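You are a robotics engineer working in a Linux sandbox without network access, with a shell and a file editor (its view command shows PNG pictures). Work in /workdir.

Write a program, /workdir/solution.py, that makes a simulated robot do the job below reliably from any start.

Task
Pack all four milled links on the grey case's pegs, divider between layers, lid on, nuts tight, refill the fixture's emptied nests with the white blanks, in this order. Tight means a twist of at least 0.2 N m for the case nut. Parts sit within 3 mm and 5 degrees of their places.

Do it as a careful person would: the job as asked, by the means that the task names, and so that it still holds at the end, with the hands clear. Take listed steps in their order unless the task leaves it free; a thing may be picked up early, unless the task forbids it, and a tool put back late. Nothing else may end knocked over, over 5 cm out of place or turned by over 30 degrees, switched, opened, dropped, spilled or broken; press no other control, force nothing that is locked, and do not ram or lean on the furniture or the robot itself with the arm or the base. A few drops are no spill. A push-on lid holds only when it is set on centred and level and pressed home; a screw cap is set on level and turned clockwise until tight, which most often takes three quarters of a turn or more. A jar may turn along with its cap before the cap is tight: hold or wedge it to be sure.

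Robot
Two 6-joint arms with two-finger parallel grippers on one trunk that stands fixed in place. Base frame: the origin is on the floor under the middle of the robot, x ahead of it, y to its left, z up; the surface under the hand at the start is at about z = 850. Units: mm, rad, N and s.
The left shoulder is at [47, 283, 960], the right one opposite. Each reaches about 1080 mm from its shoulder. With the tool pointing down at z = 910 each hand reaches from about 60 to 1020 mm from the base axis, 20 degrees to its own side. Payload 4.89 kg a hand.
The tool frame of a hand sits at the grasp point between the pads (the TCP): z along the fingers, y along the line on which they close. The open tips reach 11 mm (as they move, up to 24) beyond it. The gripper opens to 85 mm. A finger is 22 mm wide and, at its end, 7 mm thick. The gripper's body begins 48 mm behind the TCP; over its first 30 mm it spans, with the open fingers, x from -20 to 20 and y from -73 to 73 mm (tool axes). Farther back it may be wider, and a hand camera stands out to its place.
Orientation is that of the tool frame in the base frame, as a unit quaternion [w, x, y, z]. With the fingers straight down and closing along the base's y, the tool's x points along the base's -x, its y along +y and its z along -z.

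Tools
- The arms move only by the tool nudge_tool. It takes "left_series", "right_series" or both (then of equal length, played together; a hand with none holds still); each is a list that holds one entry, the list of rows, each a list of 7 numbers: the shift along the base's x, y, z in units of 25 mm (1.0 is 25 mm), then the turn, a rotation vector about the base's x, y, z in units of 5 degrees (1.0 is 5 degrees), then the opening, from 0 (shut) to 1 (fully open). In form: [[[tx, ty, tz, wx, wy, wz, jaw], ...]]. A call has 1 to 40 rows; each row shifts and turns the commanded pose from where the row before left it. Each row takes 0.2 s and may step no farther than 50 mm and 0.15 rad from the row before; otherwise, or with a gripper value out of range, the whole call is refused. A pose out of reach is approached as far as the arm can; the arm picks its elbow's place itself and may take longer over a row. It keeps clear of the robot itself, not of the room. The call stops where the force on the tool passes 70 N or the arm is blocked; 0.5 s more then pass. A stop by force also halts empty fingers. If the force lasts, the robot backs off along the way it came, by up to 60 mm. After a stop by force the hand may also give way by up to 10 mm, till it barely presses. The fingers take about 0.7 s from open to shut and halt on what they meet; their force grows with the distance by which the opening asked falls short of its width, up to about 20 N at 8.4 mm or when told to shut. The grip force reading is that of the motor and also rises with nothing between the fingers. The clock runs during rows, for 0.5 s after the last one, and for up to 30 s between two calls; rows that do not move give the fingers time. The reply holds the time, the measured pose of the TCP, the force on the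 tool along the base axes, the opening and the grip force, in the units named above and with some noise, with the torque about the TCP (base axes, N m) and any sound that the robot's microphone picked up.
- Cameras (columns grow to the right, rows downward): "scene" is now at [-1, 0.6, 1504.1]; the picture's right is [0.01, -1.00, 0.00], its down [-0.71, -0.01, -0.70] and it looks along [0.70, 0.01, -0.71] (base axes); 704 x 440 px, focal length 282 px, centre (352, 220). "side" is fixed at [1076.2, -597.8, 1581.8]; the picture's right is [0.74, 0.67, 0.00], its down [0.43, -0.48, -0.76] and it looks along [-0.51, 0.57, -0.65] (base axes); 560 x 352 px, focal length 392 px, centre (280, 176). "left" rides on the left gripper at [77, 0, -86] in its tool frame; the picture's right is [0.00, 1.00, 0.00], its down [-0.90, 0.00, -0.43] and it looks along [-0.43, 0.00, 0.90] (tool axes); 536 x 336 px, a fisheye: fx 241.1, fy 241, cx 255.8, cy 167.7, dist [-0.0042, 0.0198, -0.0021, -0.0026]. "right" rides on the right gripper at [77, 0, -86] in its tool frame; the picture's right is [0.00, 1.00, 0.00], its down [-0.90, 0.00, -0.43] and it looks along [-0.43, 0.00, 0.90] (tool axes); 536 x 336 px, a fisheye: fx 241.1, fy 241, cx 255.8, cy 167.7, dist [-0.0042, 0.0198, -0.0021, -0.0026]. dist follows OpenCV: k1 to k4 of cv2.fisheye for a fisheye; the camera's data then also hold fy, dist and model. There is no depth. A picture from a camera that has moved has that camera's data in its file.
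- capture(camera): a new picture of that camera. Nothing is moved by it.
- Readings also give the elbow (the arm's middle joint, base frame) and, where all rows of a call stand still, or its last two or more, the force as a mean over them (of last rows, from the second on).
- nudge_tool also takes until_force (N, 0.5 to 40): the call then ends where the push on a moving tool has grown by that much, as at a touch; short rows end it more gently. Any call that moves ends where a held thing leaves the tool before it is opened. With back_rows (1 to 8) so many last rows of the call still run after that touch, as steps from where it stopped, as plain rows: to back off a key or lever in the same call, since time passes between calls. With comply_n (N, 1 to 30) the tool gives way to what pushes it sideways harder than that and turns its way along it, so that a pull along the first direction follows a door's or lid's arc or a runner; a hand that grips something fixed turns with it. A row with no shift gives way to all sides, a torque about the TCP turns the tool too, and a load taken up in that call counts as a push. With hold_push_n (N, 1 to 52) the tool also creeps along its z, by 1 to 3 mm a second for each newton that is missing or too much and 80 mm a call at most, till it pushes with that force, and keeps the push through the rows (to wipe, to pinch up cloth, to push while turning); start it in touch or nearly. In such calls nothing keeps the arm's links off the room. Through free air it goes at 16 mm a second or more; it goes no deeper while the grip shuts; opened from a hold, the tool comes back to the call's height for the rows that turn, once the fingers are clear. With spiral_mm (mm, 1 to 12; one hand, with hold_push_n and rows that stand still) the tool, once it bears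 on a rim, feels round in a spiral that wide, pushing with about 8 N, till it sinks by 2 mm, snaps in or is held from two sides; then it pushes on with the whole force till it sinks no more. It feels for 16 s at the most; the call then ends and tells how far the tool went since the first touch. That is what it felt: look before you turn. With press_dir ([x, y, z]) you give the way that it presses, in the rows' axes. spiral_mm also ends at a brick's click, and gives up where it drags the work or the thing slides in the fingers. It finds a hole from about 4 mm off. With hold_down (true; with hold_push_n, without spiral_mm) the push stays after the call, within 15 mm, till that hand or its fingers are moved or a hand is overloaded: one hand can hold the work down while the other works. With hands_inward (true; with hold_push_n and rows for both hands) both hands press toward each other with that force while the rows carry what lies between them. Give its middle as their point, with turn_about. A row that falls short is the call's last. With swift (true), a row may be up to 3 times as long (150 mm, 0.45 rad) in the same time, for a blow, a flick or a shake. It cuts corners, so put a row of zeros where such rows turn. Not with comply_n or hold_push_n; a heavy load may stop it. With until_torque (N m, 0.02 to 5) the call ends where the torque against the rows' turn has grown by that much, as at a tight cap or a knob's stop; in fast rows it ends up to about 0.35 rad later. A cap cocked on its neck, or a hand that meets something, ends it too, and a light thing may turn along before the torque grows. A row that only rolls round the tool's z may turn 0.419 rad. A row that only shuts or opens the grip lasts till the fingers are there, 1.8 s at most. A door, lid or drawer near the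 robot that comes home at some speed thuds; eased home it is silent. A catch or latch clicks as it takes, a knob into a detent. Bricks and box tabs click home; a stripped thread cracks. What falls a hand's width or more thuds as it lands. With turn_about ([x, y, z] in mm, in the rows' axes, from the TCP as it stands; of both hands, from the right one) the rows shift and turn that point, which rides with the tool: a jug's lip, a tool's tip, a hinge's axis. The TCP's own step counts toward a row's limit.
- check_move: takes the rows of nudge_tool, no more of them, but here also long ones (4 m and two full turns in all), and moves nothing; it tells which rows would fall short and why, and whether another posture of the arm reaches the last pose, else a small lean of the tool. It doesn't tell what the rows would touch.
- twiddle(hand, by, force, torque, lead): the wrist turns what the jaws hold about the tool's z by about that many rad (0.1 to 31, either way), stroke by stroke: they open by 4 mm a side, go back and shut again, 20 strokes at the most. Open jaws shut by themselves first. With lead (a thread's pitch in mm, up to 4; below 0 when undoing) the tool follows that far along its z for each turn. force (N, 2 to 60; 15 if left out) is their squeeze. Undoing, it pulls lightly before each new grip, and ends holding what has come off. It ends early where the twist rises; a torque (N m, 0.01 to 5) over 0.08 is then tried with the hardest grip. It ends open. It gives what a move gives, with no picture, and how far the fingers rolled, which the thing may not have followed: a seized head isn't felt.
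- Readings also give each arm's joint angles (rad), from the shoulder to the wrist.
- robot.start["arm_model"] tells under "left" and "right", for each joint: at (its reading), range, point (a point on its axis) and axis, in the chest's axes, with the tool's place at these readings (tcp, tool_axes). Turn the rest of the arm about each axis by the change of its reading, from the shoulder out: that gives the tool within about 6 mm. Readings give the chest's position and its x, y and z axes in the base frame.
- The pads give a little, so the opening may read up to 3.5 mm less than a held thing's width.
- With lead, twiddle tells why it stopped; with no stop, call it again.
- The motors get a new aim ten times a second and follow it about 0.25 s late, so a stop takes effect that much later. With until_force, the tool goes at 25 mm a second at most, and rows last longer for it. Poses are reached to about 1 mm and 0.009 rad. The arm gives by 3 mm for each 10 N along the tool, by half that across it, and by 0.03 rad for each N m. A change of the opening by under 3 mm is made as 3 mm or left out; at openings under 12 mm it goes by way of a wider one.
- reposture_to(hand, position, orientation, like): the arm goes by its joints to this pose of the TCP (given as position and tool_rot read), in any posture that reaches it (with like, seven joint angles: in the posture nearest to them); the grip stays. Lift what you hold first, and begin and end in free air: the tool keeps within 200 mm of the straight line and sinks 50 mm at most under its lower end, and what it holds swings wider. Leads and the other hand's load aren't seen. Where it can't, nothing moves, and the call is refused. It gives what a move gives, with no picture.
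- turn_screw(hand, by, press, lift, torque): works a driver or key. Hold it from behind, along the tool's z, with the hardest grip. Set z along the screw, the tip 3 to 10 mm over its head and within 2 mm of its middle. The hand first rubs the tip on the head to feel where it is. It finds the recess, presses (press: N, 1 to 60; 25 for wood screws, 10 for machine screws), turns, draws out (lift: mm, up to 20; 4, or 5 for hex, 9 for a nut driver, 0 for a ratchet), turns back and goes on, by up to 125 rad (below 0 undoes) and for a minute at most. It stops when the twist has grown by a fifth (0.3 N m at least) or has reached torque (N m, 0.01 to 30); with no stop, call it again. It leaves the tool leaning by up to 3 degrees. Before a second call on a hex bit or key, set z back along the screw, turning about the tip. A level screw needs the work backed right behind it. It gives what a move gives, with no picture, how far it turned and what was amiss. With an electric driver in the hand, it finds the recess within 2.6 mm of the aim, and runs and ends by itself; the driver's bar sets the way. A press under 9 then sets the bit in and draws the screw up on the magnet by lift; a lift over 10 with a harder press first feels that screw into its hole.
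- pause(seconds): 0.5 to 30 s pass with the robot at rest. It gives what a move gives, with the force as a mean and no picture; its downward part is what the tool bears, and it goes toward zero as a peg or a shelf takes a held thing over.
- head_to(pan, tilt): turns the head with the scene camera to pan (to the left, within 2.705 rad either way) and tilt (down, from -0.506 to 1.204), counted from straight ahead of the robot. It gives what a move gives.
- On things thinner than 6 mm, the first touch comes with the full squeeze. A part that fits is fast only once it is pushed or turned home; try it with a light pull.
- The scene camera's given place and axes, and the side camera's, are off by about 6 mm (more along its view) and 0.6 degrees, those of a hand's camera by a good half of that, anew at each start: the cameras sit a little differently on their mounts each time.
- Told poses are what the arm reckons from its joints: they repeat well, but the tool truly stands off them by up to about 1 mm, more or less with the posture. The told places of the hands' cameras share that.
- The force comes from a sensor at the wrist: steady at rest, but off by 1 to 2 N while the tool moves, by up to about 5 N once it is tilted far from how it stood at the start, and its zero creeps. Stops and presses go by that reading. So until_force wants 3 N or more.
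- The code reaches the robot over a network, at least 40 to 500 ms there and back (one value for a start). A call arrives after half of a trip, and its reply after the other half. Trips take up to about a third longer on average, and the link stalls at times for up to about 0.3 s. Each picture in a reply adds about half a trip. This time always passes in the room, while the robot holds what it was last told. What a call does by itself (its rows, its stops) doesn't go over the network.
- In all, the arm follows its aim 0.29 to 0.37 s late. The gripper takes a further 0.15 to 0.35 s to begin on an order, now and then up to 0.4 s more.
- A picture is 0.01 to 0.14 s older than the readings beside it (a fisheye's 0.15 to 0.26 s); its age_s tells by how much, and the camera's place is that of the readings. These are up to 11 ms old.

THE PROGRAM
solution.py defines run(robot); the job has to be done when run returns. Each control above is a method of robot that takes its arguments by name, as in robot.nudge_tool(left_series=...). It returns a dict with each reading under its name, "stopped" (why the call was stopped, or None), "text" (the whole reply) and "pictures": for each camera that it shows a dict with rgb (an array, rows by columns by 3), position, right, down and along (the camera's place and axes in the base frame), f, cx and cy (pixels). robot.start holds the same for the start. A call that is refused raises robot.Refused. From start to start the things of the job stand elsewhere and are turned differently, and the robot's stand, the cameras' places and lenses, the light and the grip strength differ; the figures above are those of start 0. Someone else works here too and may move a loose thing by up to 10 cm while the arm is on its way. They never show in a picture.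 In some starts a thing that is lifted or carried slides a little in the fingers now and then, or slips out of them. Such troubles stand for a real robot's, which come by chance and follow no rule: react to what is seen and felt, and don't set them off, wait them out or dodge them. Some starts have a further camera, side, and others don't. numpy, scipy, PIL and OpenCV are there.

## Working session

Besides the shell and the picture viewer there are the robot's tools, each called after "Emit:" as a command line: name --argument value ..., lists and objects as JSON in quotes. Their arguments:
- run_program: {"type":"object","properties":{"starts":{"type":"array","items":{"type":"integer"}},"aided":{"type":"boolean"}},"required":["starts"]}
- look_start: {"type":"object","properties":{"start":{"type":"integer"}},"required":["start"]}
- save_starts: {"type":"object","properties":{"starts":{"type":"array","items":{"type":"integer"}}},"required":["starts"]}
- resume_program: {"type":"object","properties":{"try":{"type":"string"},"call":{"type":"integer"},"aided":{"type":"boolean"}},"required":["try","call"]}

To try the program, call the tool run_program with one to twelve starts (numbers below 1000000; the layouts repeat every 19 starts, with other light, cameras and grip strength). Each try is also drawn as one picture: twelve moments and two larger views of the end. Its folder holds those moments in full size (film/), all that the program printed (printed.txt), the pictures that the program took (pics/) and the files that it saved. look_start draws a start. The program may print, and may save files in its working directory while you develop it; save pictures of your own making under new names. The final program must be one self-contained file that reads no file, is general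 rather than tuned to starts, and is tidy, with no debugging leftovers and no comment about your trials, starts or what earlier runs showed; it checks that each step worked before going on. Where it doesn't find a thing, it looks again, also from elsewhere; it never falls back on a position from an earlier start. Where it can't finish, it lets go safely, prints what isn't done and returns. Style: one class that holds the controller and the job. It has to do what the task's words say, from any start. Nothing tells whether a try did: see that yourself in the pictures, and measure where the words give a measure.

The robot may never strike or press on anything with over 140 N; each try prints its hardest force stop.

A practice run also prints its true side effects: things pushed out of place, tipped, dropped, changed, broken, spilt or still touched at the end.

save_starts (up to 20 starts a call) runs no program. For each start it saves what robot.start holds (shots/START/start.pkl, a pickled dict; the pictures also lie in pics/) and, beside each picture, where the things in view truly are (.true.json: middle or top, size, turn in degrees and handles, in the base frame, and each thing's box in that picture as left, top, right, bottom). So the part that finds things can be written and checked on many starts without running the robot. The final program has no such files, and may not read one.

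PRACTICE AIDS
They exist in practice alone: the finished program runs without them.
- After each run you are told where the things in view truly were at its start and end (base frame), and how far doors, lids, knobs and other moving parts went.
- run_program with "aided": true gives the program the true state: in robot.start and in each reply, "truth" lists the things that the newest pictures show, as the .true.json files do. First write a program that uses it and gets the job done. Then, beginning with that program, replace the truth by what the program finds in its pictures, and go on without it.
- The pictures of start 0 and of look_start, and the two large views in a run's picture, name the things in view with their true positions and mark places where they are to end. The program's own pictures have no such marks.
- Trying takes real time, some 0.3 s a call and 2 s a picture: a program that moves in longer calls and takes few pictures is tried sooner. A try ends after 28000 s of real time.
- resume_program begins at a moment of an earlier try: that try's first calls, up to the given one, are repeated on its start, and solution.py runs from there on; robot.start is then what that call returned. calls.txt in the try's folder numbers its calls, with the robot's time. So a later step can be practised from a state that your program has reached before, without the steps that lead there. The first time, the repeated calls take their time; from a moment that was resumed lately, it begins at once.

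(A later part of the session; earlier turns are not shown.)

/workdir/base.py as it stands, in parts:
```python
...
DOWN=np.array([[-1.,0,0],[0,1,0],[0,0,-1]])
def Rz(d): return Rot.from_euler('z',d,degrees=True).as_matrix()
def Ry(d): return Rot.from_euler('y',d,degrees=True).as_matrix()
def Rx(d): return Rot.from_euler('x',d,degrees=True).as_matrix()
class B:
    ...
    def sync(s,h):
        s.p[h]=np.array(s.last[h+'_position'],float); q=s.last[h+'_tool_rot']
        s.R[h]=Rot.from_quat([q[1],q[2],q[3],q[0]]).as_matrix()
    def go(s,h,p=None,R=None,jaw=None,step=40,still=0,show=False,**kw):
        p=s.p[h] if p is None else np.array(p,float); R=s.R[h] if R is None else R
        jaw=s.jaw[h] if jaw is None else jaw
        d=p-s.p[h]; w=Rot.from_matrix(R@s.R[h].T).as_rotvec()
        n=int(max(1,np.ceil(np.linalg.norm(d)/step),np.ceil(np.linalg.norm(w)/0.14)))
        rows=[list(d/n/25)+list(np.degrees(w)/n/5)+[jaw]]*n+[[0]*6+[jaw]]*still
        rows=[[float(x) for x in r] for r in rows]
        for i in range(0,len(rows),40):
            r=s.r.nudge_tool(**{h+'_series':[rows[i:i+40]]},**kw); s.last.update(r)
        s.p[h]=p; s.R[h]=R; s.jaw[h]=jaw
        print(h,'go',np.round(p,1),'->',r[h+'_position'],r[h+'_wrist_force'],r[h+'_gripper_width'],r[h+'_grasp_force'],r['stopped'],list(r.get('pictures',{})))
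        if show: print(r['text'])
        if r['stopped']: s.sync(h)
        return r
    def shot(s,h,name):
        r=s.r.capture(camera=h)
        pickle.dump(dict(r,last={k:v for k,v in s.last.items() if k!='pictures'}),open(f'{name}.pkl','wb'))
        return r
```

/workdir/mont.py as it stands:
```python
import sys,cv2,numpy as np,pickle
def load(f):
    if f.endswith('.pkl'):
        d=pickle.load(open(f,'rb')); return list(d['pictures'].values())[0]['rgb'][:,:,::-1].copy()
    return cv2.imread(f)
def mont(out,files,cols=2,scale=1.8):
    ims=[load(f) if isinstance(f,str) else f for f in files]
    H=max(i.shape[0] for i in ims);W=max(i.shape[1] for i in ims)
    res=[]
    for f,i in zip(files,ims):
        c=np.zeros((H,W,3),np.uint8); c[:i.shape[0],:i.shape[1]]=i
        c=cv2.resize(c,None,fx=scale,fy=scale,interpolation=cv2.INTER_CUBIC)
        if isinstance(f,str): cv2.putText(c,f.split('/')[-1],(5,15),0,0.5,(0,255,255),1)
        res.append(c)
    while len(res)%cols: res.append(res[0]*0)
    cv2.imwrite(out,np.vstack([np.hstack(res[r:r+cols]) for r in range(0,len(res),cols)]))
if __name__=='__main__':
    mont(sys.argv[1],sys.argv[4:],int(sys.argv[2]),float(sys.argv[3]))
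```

View /workdir/v/a.png

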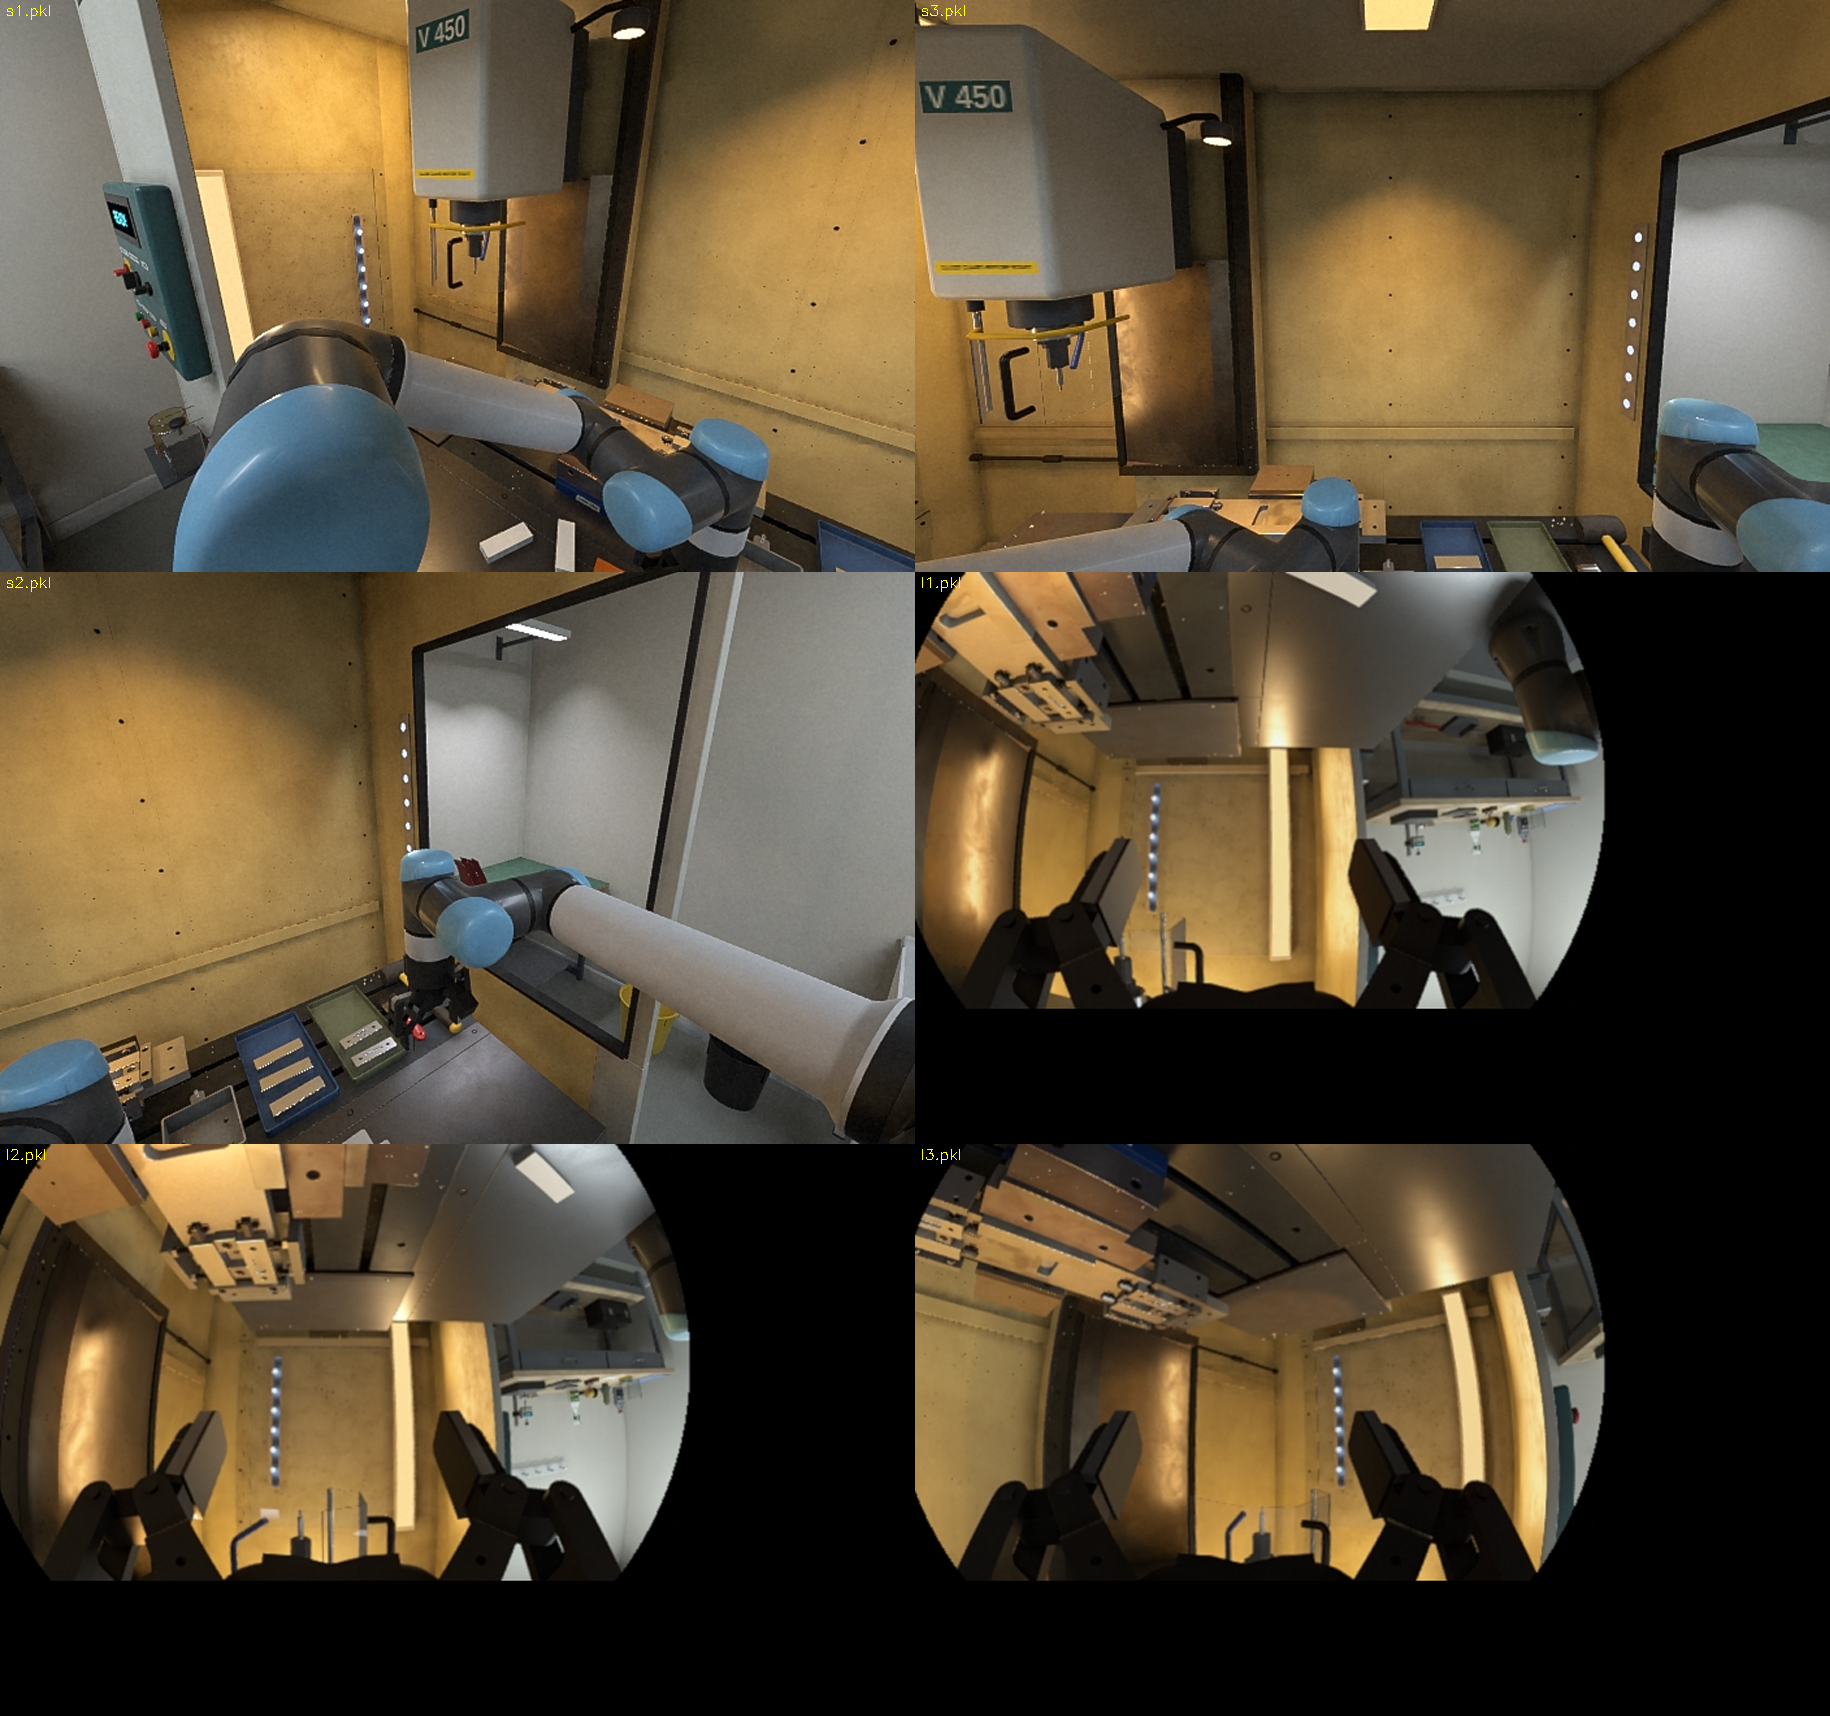

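```bash
cd /workdir; cat > kin.py <<'E'
import numpy as np,pickle
from scipy.spatial.transform import Rotation as Rot
from base import *
st=pickle.load(open('shots/0/start.pkl','rb'))
def fk(h,q):
    m=st['arm_model'][h]; R=np.eye(3); t=np.zeros(3); pts=[]
    for i in range(7):
        ax=np.array(m['axis'][i]); p=np.array(m['point'][i])
        pts.append(R@p+t+[0,0,960])
        if i==2: continue
        Ri=Rot.from_rotvec(ax/np.linalg.norm(ax)*(q[i]-m['at'][i])).as_matrix()
        t=R@(p-Ri@p)+t; R=R@Ri
    return R@np.array(m['tcp'])+t+[0,0,960], R@np.array(m['tool_axes']).T, pts
def arm(h,p,R):
    s=1 if h=='left' else -1
    base=np.array([60,420*s,960.]); W=p-242*R[:,2]-base
    d=np.hypot(*W[:2]); a=np.arctan2(W[1],W[0])+s*np.arcsin(133.3/d)
    e=np.array([np.cos(a),np.sin(a),0]); n=np.array([-e[1],e[0],0])
    a5=np.cross(R[:,2],n); a5/=np.linalg.norm(a5)
    w1=W+s*133.3*n-99.7*a5
    roll=np.degrees(np.arctan2(np.cross(-a5,R[:,0])@(-R[:,2]),-a5@R[:,0]))
    return 817.2-np.linalg.norm(w1),roll,w1+base
if __name__=='__main__':
    for h in('left','right'):
        m=st['arm_model'][h]; P=np.array(m['point']); 
        p,R,_=fk(h,m['at']); print(arm(h,p,R),np.degrees(m['at'][6]),P[4]+[0,0,960], np.linalg.norm(P[3]-P[0]),np.linalg.norm(P[4]-P[3]),np.linalg.norm(P[5]-P[4]))
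    for nest in [(806,101),(856,51),(906,1),(856,101),(856,1),(906,151),(806,1),(856,-49),(806,-49)]:
        o=[]
        for h,yaw in(('left',90),('right',-90)):
            o.append([ [int(arm(h,np.array([*nest,z])+0,Rz(yaw)@Ry(t)@DOWN)[0]) for z in (955,1000)] for t in (0,15,25,35,45)])
        print(nest,o)
    print(Rz(90)@Ry(25)@DOWN)
E
python3 kin.py
```

```text
(np.float64(239.1727531357525), np.float64(5.697761001219401), array([ 419.8291577 ,  384.20752143, 1410.9516314 ])) 5.60982977212589 [ 418.7  377.8 1411. ] 425.0146585707368 392.0080228770834 127.0067714730203
(np.float64(219.0277846310687), np.float64(-20.437692293240048), array([ 408.51356425, -290.20727303, 1428.51055783])) 20.349742009661448 [ 405.8 -284.3 1428.5] 425.0430684060146 391.95842891816983 126.90866794667731
(806, 101) [[[77, 61], [103, 87], [119, 104], [134, 120], [147, 135]], [[-17, -31], [20, 6], [44, 31], [67, 55], [86, 76]]]
(856, 51) [[[13, 0], [41, 27], [59, 45], [75, 62], [89, 78]], [[-32, -45], [1, -11], [23, 10], [42, 31], [60, 50]]]
(906, 1) [[[-50, -64], [-21, -34], [-2, -15], [14, 2], [29, 19]], [[-51, -64], [-22, -35], [-3, -16], [13, 2], [29, 19]]]
(856, 101) [[[33, 18], [57, 42], [72, 58], [86, 73], [99, 87]], [[-57, -71], [-21, -34], [1, -10], [22, 11], [41, 32]]]
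(856, 1) [[[-7, -21], [23, 9], [42, 29], [60, 48], [77, 66]], [[-8, -22], [22, 8], [42, 28], [60, 48], [76, 66]]]
(906, 151) [[[3, -10], [23, 9], [35, 22], [46, 34], [56, 45]], [[-125, -137], [-88, -100], [-64, -76], [-43, -53], [-24, -33]]]
(806, 1) [[[34, 20], [67, 52], [87, 74], [107, 94], [124, 113]], [[34, 19], [66, 51], [87, 73], [106, 93], [123, 112]]]
(856, -49) [[[-31, -44], [2, -10], [23, 11], [43, 32], [61, 51]], [[13, -1], [40, 26], [58, 44], [74, 62], [89, 78]]]
(806, -49) [[[10, -4], [45, 31], [68, 54], [88, 76], [107, 96]], [[56, 41], [85, 70], [104, 90], [121, 108], [137, 125]]]
[[-2.01240755e-16 -1.00000000e+00 -9.38401050e-17]
 [-9.06307787e-01  2.22044605e-16 -4.22618262e-01]
 [ 4.22618262e-01  0.00000000e+00 -9.06307787e-01]]
```

```bash
cd /workdir; cat > vis.py <<'E'
import numpy as np,cv2,pickle
from scipy.spatial.transform import Rotation as Rot
def rv(v): return cv2.Rodrigues(np.array(v,float))[0]
class V:
    def __init__(s,pic,cal=np.zeros(6)):
        s.pic=pic; s.rgb=pic['rgb']; 
        R=np.array([pic['right'],pic['down'],pic['along']],float).T
        u,_,vt=np.linalg.svd(R); s.R0=u@vt; s.C0=np.array(pic['position'],float); s.set(cal)
        s.f=cv2.GaussianBlur(s.rgb.astype(np.float32),(0,0),0.7)
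    def set(s,cal):
        s.R=s.R0@rv(cal[3:]/200); s.C=s.C0+s.R0@cal[:3]
    def proj(s,P):
        q=(P-s.C)@s.R; p=s.pic
        if 'dist' in p:
            r=np.hypot(q[...,0],q[...,1])+1e-9; t=np.arctan2(r,q[...,2]); k=p['dist']; t2=t*t
            m=t*(1+t2*(k[0]+t2*(k[1]+t2*(k[2]+t2*k[3]))))/r
            return np.stack([p['f']*m*q[...,0]+p['cx'],p['fy']*m*q[...,1]+p['cy']],-1)
        return np.stack([p['f']*q[...,0]/q[...,2]+p['cx'],p['f']*q[...,1]/q[...,2]+p['cy']],-1)
    def ortho(s,c,z,half,res=0.25,grid=True):
        xs=np.arange(half[0],-half[0],-res); ys=np.arange(half[1],-half[1],-res)
        X,Y=np.meshgrid(xs+c[0],ys+c[1],indexing='ij')
        uv=s.proj(np.stack([X,Y,X*0+z],-1)).astype(np.float32)
        im=cv2.remap(s.rgb[:,:,::-1].copy(),uv[...,0],uv[...,1],cv2.INTER_CUBIC)
        if grid:
            for v in range(-200,201,10):
                r=int(round((half[0]-v)/res)); cc=int(round((half[1]-v)/res))
                if 0<=r<im.shape[0]: cv2.line(im,(0,r),(8,r),(0,255,255)); cv2.putText(im,str(v),(10,r+4),0,0.35,(0,255,255))
                if 0<=cc<im.shape[1]: cv2.line(im,(cc,0),(cc,8),(0,255,255)); cv2.putText(im,str(v),(cc-10,20),0,0.35,(0,255,255))
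                for w in range(-200,201,10):
                    c2=int(round((half[1]-w)/res))
                    if 0<=r<im.shape[0] and 0<=c2<im.shape[1]: im[r,c2]=(0,255,0)
        return im
def ld(f):
    d=pickle.load(open(f,'rb')); return V(list(d['pictures'].values())[0])
E
cat base.py > solution.py; cat >> solution.py <<'E'
def run(robot):
    b=B(robot)
    def views(h,c,name,hz=70,yaws=(0,80,-80),tilts=((0,0),(20,0))):
        i=0
        for yaw in yaws:
            for t,u in tilts:
                R=Rz(yaw)@Ry(t)@Rx(u)@DOWN
                p=np.array(c,float)+[0,0,hz]
                if t==0: p=p+[0,0,0]
                else: p=p-R[:,0]*25
                b.go(h,p,R,still=3); b.shot(h,f'{name}_{h}_{i}'); i+=1
        b.go(h,np.array(c)+[0,0,160],DOWN)
    b.go('left',[450,350,1100],DOWN)
    views('right',[446,-186,860],'lid')
    views('right',[655,-25,890],'case',yaws=(0,-80,80))
    views('right',[638,-350,870],'link',hz=50,yaws=(0,-80,80))
    views('right',[454,-60,866],'nut',hz=45,yaws=(0,-80),tilts=((0,0),(-15,0)))
    views('right',[504,128,860],'div',yaws=(0,-80))
    b.go('right',[350,-300,1000],DOWN)
    b.go('right',[350,-300,900],DOWN)
    for j in (1,0.6,0.45,0.38,0.3,0.16,0):
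        b.go('right',[350,-300,900],DOWN,jaw=j,still=6); b.shot('right',f'jaw{j}')
        r=b.go('right',[350,-300,850],step=3,until_force=4)
        print(r['text'].split('\n')[0:2])
        r=robot.pause(seconds=0.6); print(j,r['right_position'],r['right_wrist_force'],r['right_gripper_width'])
    b.go('right',[350,-300,1050],DOWN,jaw=0)
    b.go('right',[655,-130,1000],DOWN,jaw=0)
    b.go('right',[655,-100,910],DOWN,jaw=0)
    r=b.go('right',[655,-70,910],step=2,until_force=10,show=True)
    b.go('right',[655,-110,1000],DOWN,jaw=0)
    b.go('right',[655,-25,1000],DOWN,jaw=0,still=3); b.shot('right','case_after')
E
```

```text
(no output)
```

Emit:
run_program --starts '[0]' --aided true

```text
start 0: the program ran to its end; ended at 154 s after 95 calls; force stops 0; side effects: none; picture: runs/004_start0/film.png
truly, at the start (base frame, mm): milled link middle [806.0, 101.0, 935.0], turned 0.0 degrees; milled link middle [806.0, 457.0, 935.0], turned 0.0 degrees; milled link middle [638.0, -350.0, 862.0], turned -2.0 degrees; milled link middle [706.0, -350.0, 862.0], turned 3.0 degrees; case divider middle [504.0, 128.0, 860.0], turned 97.0 degrees; case lid middle [446.0, -186.0, 861.0], turned -90.0 degrees; case nut middle [454.0, -60.0, 858.0], turned -12.0 degrees; case nut middle [521.0, 12.0, 858.0], turned -14.0 degrees; white blank middle [523.0, 254.0, 858.0], turned -67.0 degrees; white blank middle [458.0, 345.0, 858.0], turned 66.0 degrees; aluminium blank middle [638.0, -180.0, 862.0], turned 2.0 degrees; link case middle [655.0, -25.0, 879.0], turned 0.0 degrees; four-nest fixture middle [816.0, 285.0, 922.0], turned 0.0 degrees; aluminium blank middle [706.0, -177.0, 862.0], turned -3.0 degrees; tray for blanks middle [745.0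, -180.0, 861.0], turned 0.0 degrees
truly, at the end (base frame, mm): milled link middle [806.0, 101.0, 935.0], turned 0.0 degrees; milled link middle [806.0, 457.0, 935.0], turned 0.0 degrees; milled link middle [638.0, -350.0, 862.0], turned -2.0 degrees; milled link middle [706.0, -350.0, 862.0], turned 3.0 degrees; case divider middle [504.0, 128.0, 860.0], turned 97.0 degrees; case lid middle [446.0, -186.0, 861.0], turned -90.0 degrees; case nut middle [454.0, -60.0, 858.0], turned -12.0 degrees; case nut middle [521.0, 12.0, 858.0], turned -14.0 degrees; white blank middle [523.0, 254.0, 858.0], turned -67.0 degrees; white blank middle [458.0, 345.0, 858.0], turned 66.0 degrees; link case middle [655.0, -3.0, 879.0], turned 0.0 degrees; aluminium blank middle [638.0, -180.0, 862.0], turned 2.0 degrees; aluminium blank middle [706.0, -177.0, 862.0], turned -3.0 degrees; tray for blanks middle [745.0, -180.0, 861.0], turned 0.0 degrees; aluminium blank middle [774.0, -180.0, 862.0], turned 1.0 degrees; aluminium blank middle [865.0, 101.0, 935.0], turned 0.0 degrees
5.2 0.2 stopped in row 11 (right hand): the force on the tool changed by as much as was asked; the commanded pose now lies on the row's line, as far along as the tool got []
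['t: 127.7', 'left_position: [449.7, 349.9, 1099.8]']
0.3 [349.7, -300.0, 874.7] [0.4, -0.4, 0.5] 25.2
right go [ 350. -300.  900.] -> [349.4, -299.7, 899.8] [-0.4, -0.4, -0.9] 13.3 0.0 None []
right go [ 350. -300.  850.] -> [350.0, -299.9, 875.0] [0.5, -0.4, 0.3] 13.3 0.1 stopped in row 11 (right hand): the force on the tool changed by as much as was asked; the commanded pose now lies on the row's line, as far along as the tool got []
['t: 133.9', 'left_position: [449.7, 349.9, 1099.8]']
0.16 [349.8, -299.9, 875.0] [0.0, -0.2, 0.0] 13.3
right go [ 350. -300.  900.] -> [349.7, -300.1, 899.5] [0.1, -0.7, -0.9] 0.0 14.4 None []
right go [ 350. -300.  850.] -> [350.1, -300.2, 874.6] [0.4, -0.1, 0.7] 0.0 14.5 stopped in row 11 (right hand): the force on the tool changed by as much as was asked; the commanded pose now lies on the row's line, as far along as the tool got []
['t: 140.2', 'left_position: [449.7, 349.9, 1099.8]']
0 [350.0, -300.2, 874.6] [-0.1, -0.3, 0.0] 0.0
right go [ 350. -300. 1050.] -> [349.6, -301.0, 1049.6] [0.6, -0.5, -0.6] 0.0 14.9 None []
right go [ 655. -130. 1000.] -> [654.5, -129.9, 999.6] [-0.4, -0.4, -0.1] 0.0 14.3 None []
right go [ 655. -100.  910.] -> [655.1, -100.4, 909.9] [-0.1, 0.6, 0.1] 0.0 14.0 None []
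right go [655. -70. 910.] -> [654.7, -70.4, 909.7] [0.1, -1.6, 0.4] 0.0 14.6 None []
t: 150.6
left_position: [449.7, 349.8, 1099.8]
left_tool_rot: [0.0, 0.0, 1.0, -0.001]
left_wrist_force: [0.6, 0.3, -1.1]
left_torque: [-0.04, 0.08, -0.02]
left_gripper_width: 85.3
left_grasp_force: 0.1
left_joint angles: [-0.168, -0.283, 0.0, 1.92, 1.637, 1.569, -0.168]
left_elbow: [-55.0, 392.9, 1368.1]
right_position: [654.7, -70.4, 909.7]
right_tool_rot: [-0.001, 0.0, 1.0, -0.001]
right_wrist_force: [0.1, -1.6, 0.4]
right_torque: [0.22, 0.01, -0.01]
right_gripper_width: 0.0
right_grasp_force: 14.6
right_joint angles: [0.337, 0.555, 0.0, 1.463, 2.016, 1.573, 0.337]
right_elbow: [268.9, -340.1, 1321.0]
right joints allow a turn about the tool's z of: [2.618, -3.316]
chest position: [-0.0, 0.2, 960.0]
chest axes: [[1.0, 0.0, 0.0], [0.0, 1.0, 0.0], [0.0, 0.0, 1.0]]
head pan, tilt: [0.007, 0.794]
right go [ 655. -110. 1000.] -> [654.8, -111.1, 1000.1] [-0.6, -0.8, 0.0] 0.0 14.1 None []
right go [ 655.  -25. 1000.] -> [655.2, -25.3, 999.5] [-0.3, -0.7, -0.3] 0.0 14.5 None []
```

```bash
cd /workdir; grep -E '^(1|0[.0-9]*) \[' runs/004_start0/printed.txt; grep -c stopped runs/004_start0/printed.txt; python3 - <<'E'
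from vis import *
import mont
R='runs/004_start0/'
ims=[ld(R+'lid_right_1.pkl').ortho((446,-186),853,(70,105),0.3), ld(R+'case_right_3.pkl').ortho((655,-25),892,(105,70),0.3).transpose(1,0,2)[::-1].copy(),
ld(R+'link_right_1.pkl').ortho((638,-350),870,(70,105),0.3), ld(R+'div_right_1.pkl').ortho((504,128),853,(70,105),0.3)]
mont.mont('v/a.png',ims,2,1.2)
mont.mont('v/b.png',[R+f for f in ['case_right_1.pkl','case_right_3.pkl','nut_right_0.pkl','nut_right_1.pkl','jaw0.38.pkl','jaw0.16.pkl']],3,1.2)
E
```

```text
1 [350.4, -299.2, 861.6] [0.2, -0.4, 0.8] 85.3
0.6 [350.9, -299.9, 871.3] [0.2, -0.7, 0.7] 51.2
0.45 [349.6, -299.9, 873.4] [0.5, 0.2, 0.8] 38.5
0.38 [349.9, -299.9, 873.8] [1.1, -0.3, 0.6] 32.5
0.3 [349.7, -300.0, 874.7] [0.4, -0.4, 0.5] 25.2
0.16 [349.8, -299.9, 875.0] [0.0, -0.2, 0.0] 13.3
0 [350.0, -300.2, 874.6] [-0.1, -0.3, 0.0] 0.0
7
```

View /workdir/v/a.png

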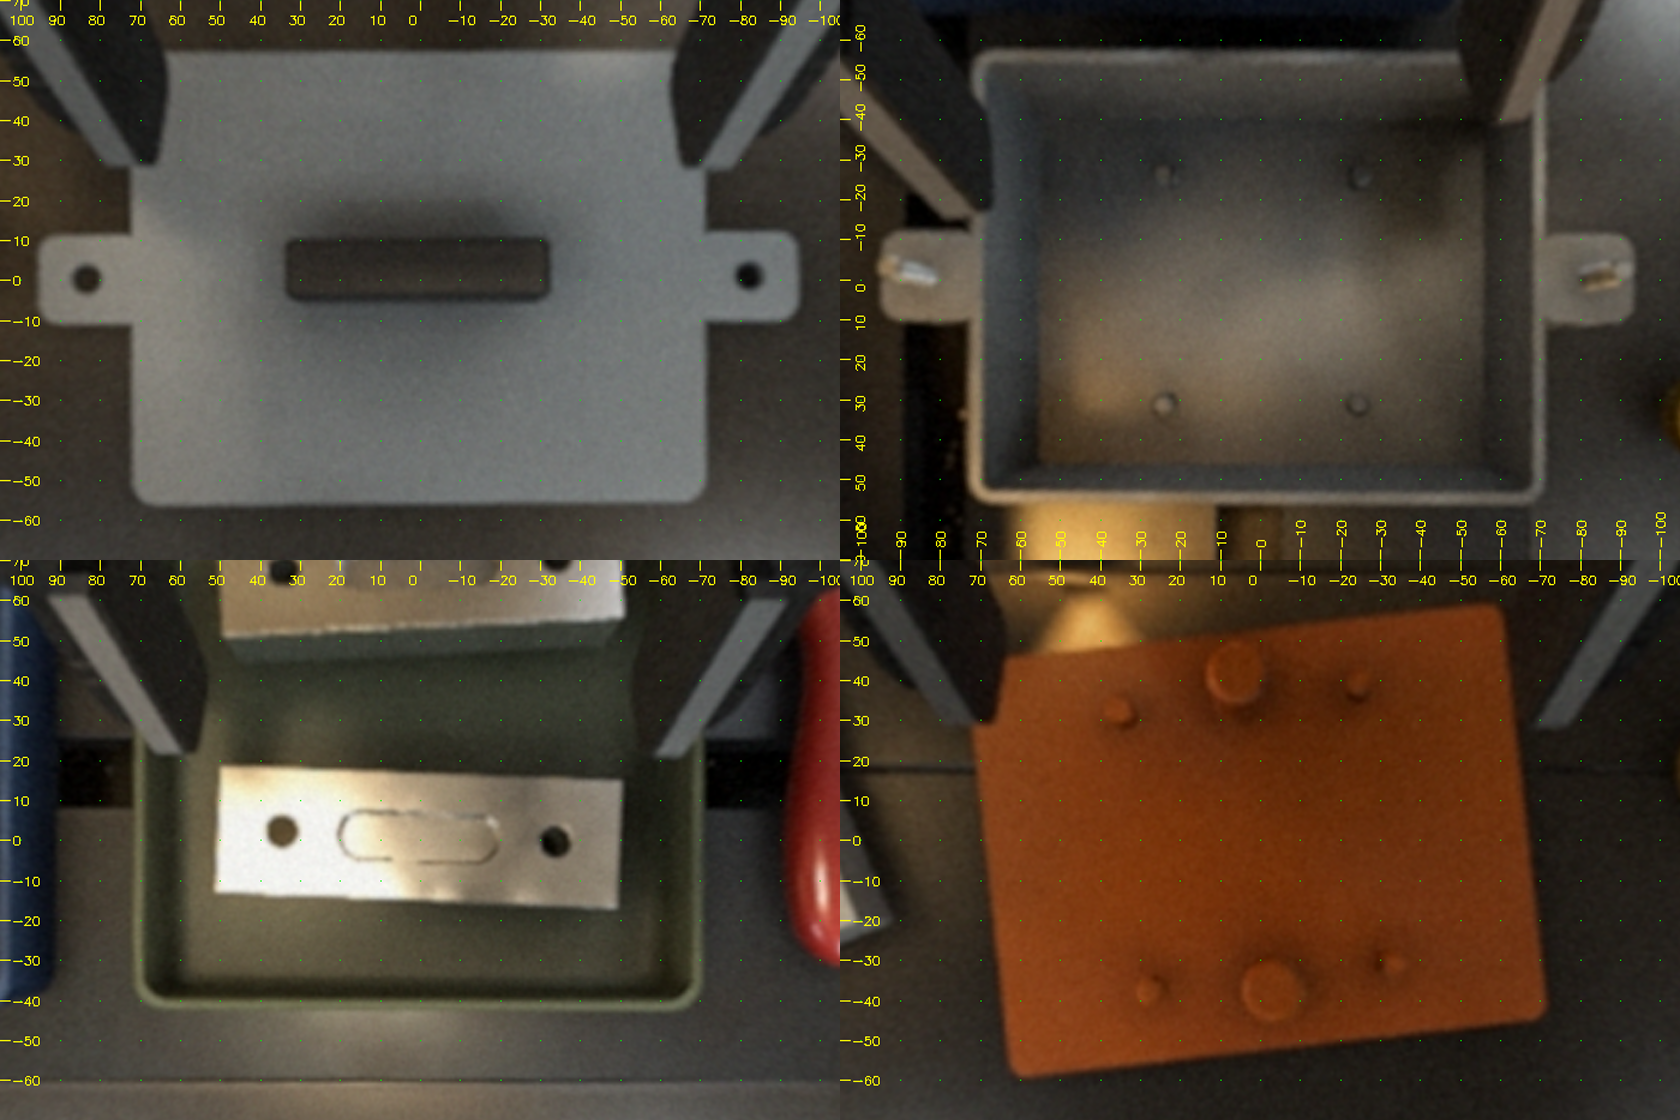

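View /workdir/v/b.png

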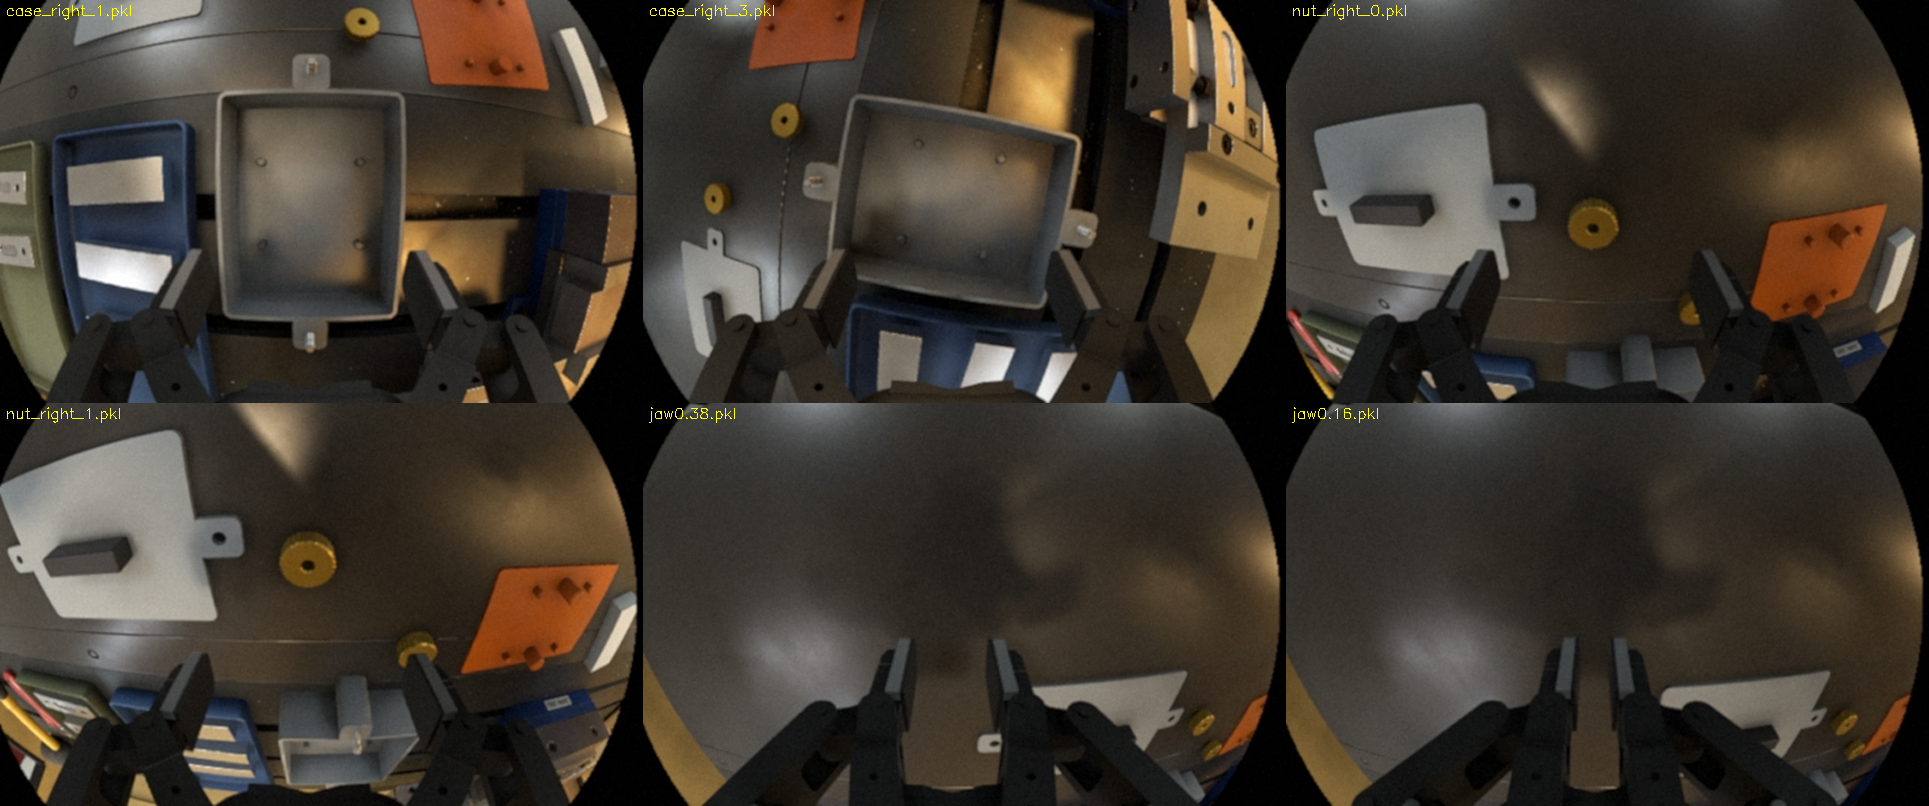

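```bash
cd /workdir; cat > geo.py <<'E'
from vis import *
from scipy.optimize import least_squares
import glob,sys
def seg(a,b,z,n):
    t=(np.arange(n)+.5)/n; a=np.array(a,float); b=np.array(b,float); P=a+(b-a)*t[:,None]; d=(b-a)/np.linalg.norm(b-a)
    return np.c_[P,np.full(n,z),np.tile([d[0],d[1],0],(n,1))]
def circ(c,r,z,n=16,a0=0,a1=360):
    a=np.radians(a0+(a1-a0)*(np.arange(n)+.5)/n)
    return np.c_[c[0]+r*np.cos(a),c[1]+r*np.sin(a),np.full(n,z),-np.sin(a),np.cos(a),0*a]
def rect(a,b,z,m=7,gap=0,n=14):
    o=[seg((-a+m,-b),(a-m,-b),z,2*n),seg((a-m,b),(-a+m,b),z,2*n)]
    if gap: o+=[seg((a,-b+m),(a,-gap),z,n//2),seg((a,gap),(a,b-m),z,n//2),seg((-a,b-m),(-a,gap),z,n//2),seg((-a,-gap),(-a,-b+m),z,n//2)]
    else: o+=[seg((a,-b+m),(a,b-m),z,n),seg((-a,b-m),(-a,-b+m),z,n)]
    return o
def ears(x0,x1,w,z):
    return [seg((x0+2,-w),(x1-5,-w),z,5),seg((x1,-w+5),(x1,w-5),z,5),seg((x1-5,w),(x0+2,w),z,5),seg((-x0-2,w),(-x1+5,w),z,5),seg((-x1,w-5),(-x1,-w+5),z,5),seg((-x1+5,-w),(-x0-2,-w),z,5)]
D={'lid':dict(x=446,y=-186,yaw=90,a=71,b=56,z=854,ex=94,ew=11.5,hx=82,hr=3.5,hz=854,ha=28,hb=7,htop=872),
 'case':dict(x=655,y=-25,yaw=0,a=71,b=56,z=892,ia=68,ib=53,ex=93,ew=11,ez=892,px=29,py=34,pz=859,pr=3,fa=68,fb=53,fz=853),
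 'link':dict(x=638,y=-350,yaw=88,a=50,b=16,z=870,hx=34,hr=4,hz=870),
 'div':dict(x=504,y=128,yaw=97,a=67,b=52,z=854,px=29,py=34,pz=860,pr=3,ky=36,kr=7,kz=870),
 'nut':dict(x=454,y=-60,yaw=0,r=13,z=866,hr=3,hz=866)}
def model(n,d):
    if n=='lid': o=rect(d['a'],d['b'],d['z'],gap=14)+ears(d['a'],d['ex'],d['ew'],d['z'])+[circ((s*d['hx'],0),d['hr'],d['hz']) for s in(1,-1)]+rect(d['ha'],d['hb'],d['htop'],m=2,n=5)
    if n=='case': o=rect(d['a'],d['b'],d['z'],gap=14)+rect(d['ia'],d['ib'],d['z'])+ears(d['a'],d['ex'],d['ew'],d['ez'])+[circ((s*d['px'],t*d['py']),d['pr'],d['pz'],12) for s in(1,-1) for t in(1,-1)]+rect(d['fa'],d['fb'],d['fz'],n=6)
    if n=='link': o=rect(d['a'],d['b'],d['z'],m=2,n=10)+[circ((s*d['hx'],0),d['hr'],d['hz']) for s in(1,-1)]
    if n=='div': o=rect(d['a'],d['b'],d['z'])+[circ((s*d['px'],t*d['py']),d['pr'],d['pz'],12) for s in(1,-1) for t in(1,-1)]+[circ((0,s*d['ky']),d['kr'],d['kz'],24) for s in(1,-1)]
    if n=='nut': o=[circ((0,0),d['r'],d['z'],32),circ((0,0),d['hr'],d['hz'])]
    M=np.vstack(o); R=rv([0,0,np.radians(d['yaw'])])
    return M[:,:3]@R.T+[d['x'],d['y'],0],M[:,3:]@R.T
def edges(v,P,T,rad):
    u=v.proj(P); t=v.proj(P+T*.1)-u; t/=np.linalg.norm(t,axis=1)[:,None]; n=np.c_[t[:,1],-t[:,0]]
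    s=np.arange(-rad-1,rad+1.01,0.25)
    pr=0
    for k in(-.7,0,.7):
        q=(u[:,None]+n[:,None]*s[None,:,None]+t[:,None]*k).astype(np.float32)
        pr=pr+cv2.remap(v.g,q[...,0],q[...,1],cv2.INTER_CUBIC)/3
    g=np.linalg.norm(pr[:,4:]-pr[:,:-4],axis=2); s=s[2:-2]
    pk=(g[:,1:-1]>=g[:,:-2])&(g[:,1:-1]>g[:,2:])
    sc=np.where(pk,g[:,1:-1]*np.exp(-.5*(s[1:-1]/(0.6*rad))**2),0); i=sc.argmax(1)+1; r=np.arange(len(u))
    a,b,c=g[r,i-1],g[r,i],g[r,i+1]; off=s[i]+.25*.5*(a-c)/np.minimum(a-2*b+c,-1e-6)
    ok=(sc.max(1)>2.5)&(u[:,0]>3)&(u[:,0]<532)&(u[:,1]>3)&(u[:,1]<332)&(v.mask[np.clip(u[:,1],0,335).astype(int),np.clip(u[:,0],0,535).astype(int)]==0)
    return u+n*off[:,None],n,ok*np.minimum(1,b/12)
if __name__=='__main__':
    gam=float(sys.argv[1])
    R='runs/004_start0/'; views={n:[ld(f) for f in sorted(glob.glob(R+n+'_right_*.pkl'))] for n in D}
    mask=np.zeros((336,536),np.uint8)
    for poly in([(160,200),(182,200),(184,290),(190,336),(30,336),(65,255),(115,250),(135,225)],[(358,200),(336,200),(332,290),(325,336),(490,336),(450,255),(400,250),(382,225)],[(180,312),(340,312),(340,336),(180,336)]): cv2.fillPoly(mask,[np.array(poly)],1)
    for vs in views.values():
        for v in vs: v.mask=mask; v.g=((v.f/255)**gam*255/gam*2**(gam-1)).astype(np.float32)
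    keys=[(n,k) for n in D for k in D[n] if (n,k)!=('nut','yaw')]
    x=np.r_[np.zeros(6),[D[n][k] for n,k in keys]]; x0=x.copy()
    def unpack(x):
        for (n,k),val in zip(keys,x[6:]): D[n][k]=val
        for vs in views.values():
            for v in vs: v.set(x[:6])
    for it,rad in enumerate([8,6,4,3,2,2,1.5,1.5,1.5]):
        unpack(x); obs={n:[edges(v,*model(n,D[n]),rad) for v in views[n]] for n in D}
        pw=np.r_[np.full(6,.1),[.05 if k in('x','y','yaw') else (30 if it<3 else .3) for n,k in keys]]
        def res(x):
            unpack(x); o=[]
            for n in D:
                P,_=model(n,D[n])
                for v,(q,nn,w) in zip(views[n],obs[n]): o.append(((v.proj(P)-q)*nn).sum(1)*w)
            r=np.concatenate(o); sg=rad/5; r=np.sign(r)*sg*np.sqrt(np.log1p((r/sg)**2))
            return np.r_[r,(x-x0)*pw]
        x=least_squares(res,x,max_nfev=8).x
    r=res(x); print('cal',x[:6].round(2),'rms',r.std())
    for n in D: print(n,{k:round(float(v),2) for k,v in D[n].items()})
    ims=[]
    for n in D:
        P,T=model(n,D[n]); print(n,[ (round(float(np.median(np.abs(((v.proj(P)-q)*nn).sum(1))[w>.5])),2)) for v,(q,nn,w) in zip(views[n],obs[n])])
        v=views[n][0 if n!='case' else 3]; im=cv2.resize(v.rgb[:,:,::-1],None,fx=3,fy=3,interpolation=cv2.INTER_CUBIC)
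        for u in v.proj(P): cv2.circle(im,tuple(((u*3+1)*16).astype(int)),12,(0,255,0),-1,cv2.LINE_AA,4)
        c=(v.proj(P).mean(0)*3).astype(int); ims.append(cv2.getRectSubPix(im,(800,520),(int(c[0]),int(c[1]))))
    import mont; mont.mont('v/a.png',[ims[0],ims[1],ims[3],ims[4]],2,1)
E
time python3 geo.py 2.2;  python3 geo.py 1
```

```text
cal [-0.87 -1.16  0.24 -0.59  0.41 -1.37] rms 0.19173722112579047
lid {'x': 446.02, 'y': -185.91, 'yaw': 90.67, 'a': 70.67, 'b': 55.72, 'z': 854.6, 'ex': 93.7, 'ew': 10.78, 'hx': 81.92, 'hr': 3.8, 'hz': 854.64, 'ha': 29.97, 'hb': 7.18, 'htop': 871.53}
case {'x': 655.05, 'y': -24.77, 'yaw': 0.2, 'a': 70.78, 'b': 55.74, 'z': 893.8, 'ia': 68.18, 'ib': 53.16, 'ex': 92.61, 'ew': 10.83, 'ez': 893.98, 'px': 28.92, 'py': 33.99, 'pz': 862.37, 'pr': 1.69, 'fa': 67.19, 'fb': 50.71, 'fz': 856.33}
link {'x': 638.37, 'y': -350.06, 'yaw': 88.18, 'a': 49.56, 'b': 15.63, 'z': 870.81, 'hx': 33.88, 'hr': 4.12, 'hz': 870.7}
div {'x': 503.44, 'y': 128.92, 'yaw': 96.77, 'a': 66.38, 'b': 51.56, 'z': 854.32, 'px': 29.19, 'py': 33.76, 'pz': 860.67, 'pr': 2.43, 'ky': 36.13, 'kr': 6.7, 'kz': 869.85}
nut {'x': 453.77, 'y': -59.82, 'yaw': 0.0, 'r': 12.64, 'z': 866.56, 'hr': 3.22, 'hz': 866.92}
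lid [0.13, 0.16, 0.26, 0.14, 0.28, 0.13]
case [0.17, 0.19, 0.15, 0.15, 0.14, 0.2]
link [0.24, 0.29, 0.14, 0.12, 0.12, 0.2]
div [0.17, 0.24, 0.13, 0.27]
nut [0.4, 0.21, 0.2, 0.25]
cal [-0.88 -0.92  0.48 -0.31  0.43 -1.48] rms 0.21904026057639886
lid {'x': 445.96, 'y': -185.9, 'yaw': 90.69, 'a': 70.84, 'b': 55.92, 'z': 854.74, 'ex': 93.81, 'ew': 11.05, 'hx': 81.67, 'hr': 3.24, 'hz': 854.71, 'ha': 29.71, 'hb': 6.99, 'htop': 871.33}
case {'x': 655.12, 'y': -24.83, 'yaw': 0.21, 'a': 70.96, 'b': 55.91, 'z': 893.96, 'ia': 67.81, 'ib': 52.83, 'ex': 92.85, 'ew': 11.12, 'ez': 893.95, 'px': 28.93, 'py': 32.98, 'pz': 862.35, 'pr': 2.69, 'fa': 67.92, 'fb': 52.89, 'fz': 854.75}
link {'x': 638.35, 'y': -350.08, 'yaw': 88.21, 'a': 49.78, 'b': 15.87, 'z': 870.98, 'hx': 33.83, 'hr': 3.72, 'hz': 870.78}
div {'x': 503.38, 'y': 128.91, 'yaw': 96.81, 'a': 66.64, 'b': 51.82, 'z': 854.46, 'px': 29.05, 'py': 33.71, 'pz': 860.37, 'pr': 2.52, 'ky': 35.94, 'kr': 6.81, 'kz': 870.06}
nut {'x': 453.81, 'y': -59.81, 'yaw': 0.0, 'r': 12.83, 'z': 866.84, 'hr': 2.83, 'hz': 867.01}
lid [0.14, 0.17, 0.21, 0.14, 0.19, 0.15]
case [0.2, 0.21, 0.22, 0.18, 0.19, 0.22]
link [0.21, 0.28, 0.19, 0.14, 0.13, 0.19]
div [0.22, 0.3, 0.18, 0.25]
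nut [0.37, 0.23, 0.12, 0.28]
real	0m12.049s
user	0m18.623s
sys	0m0.267s
```

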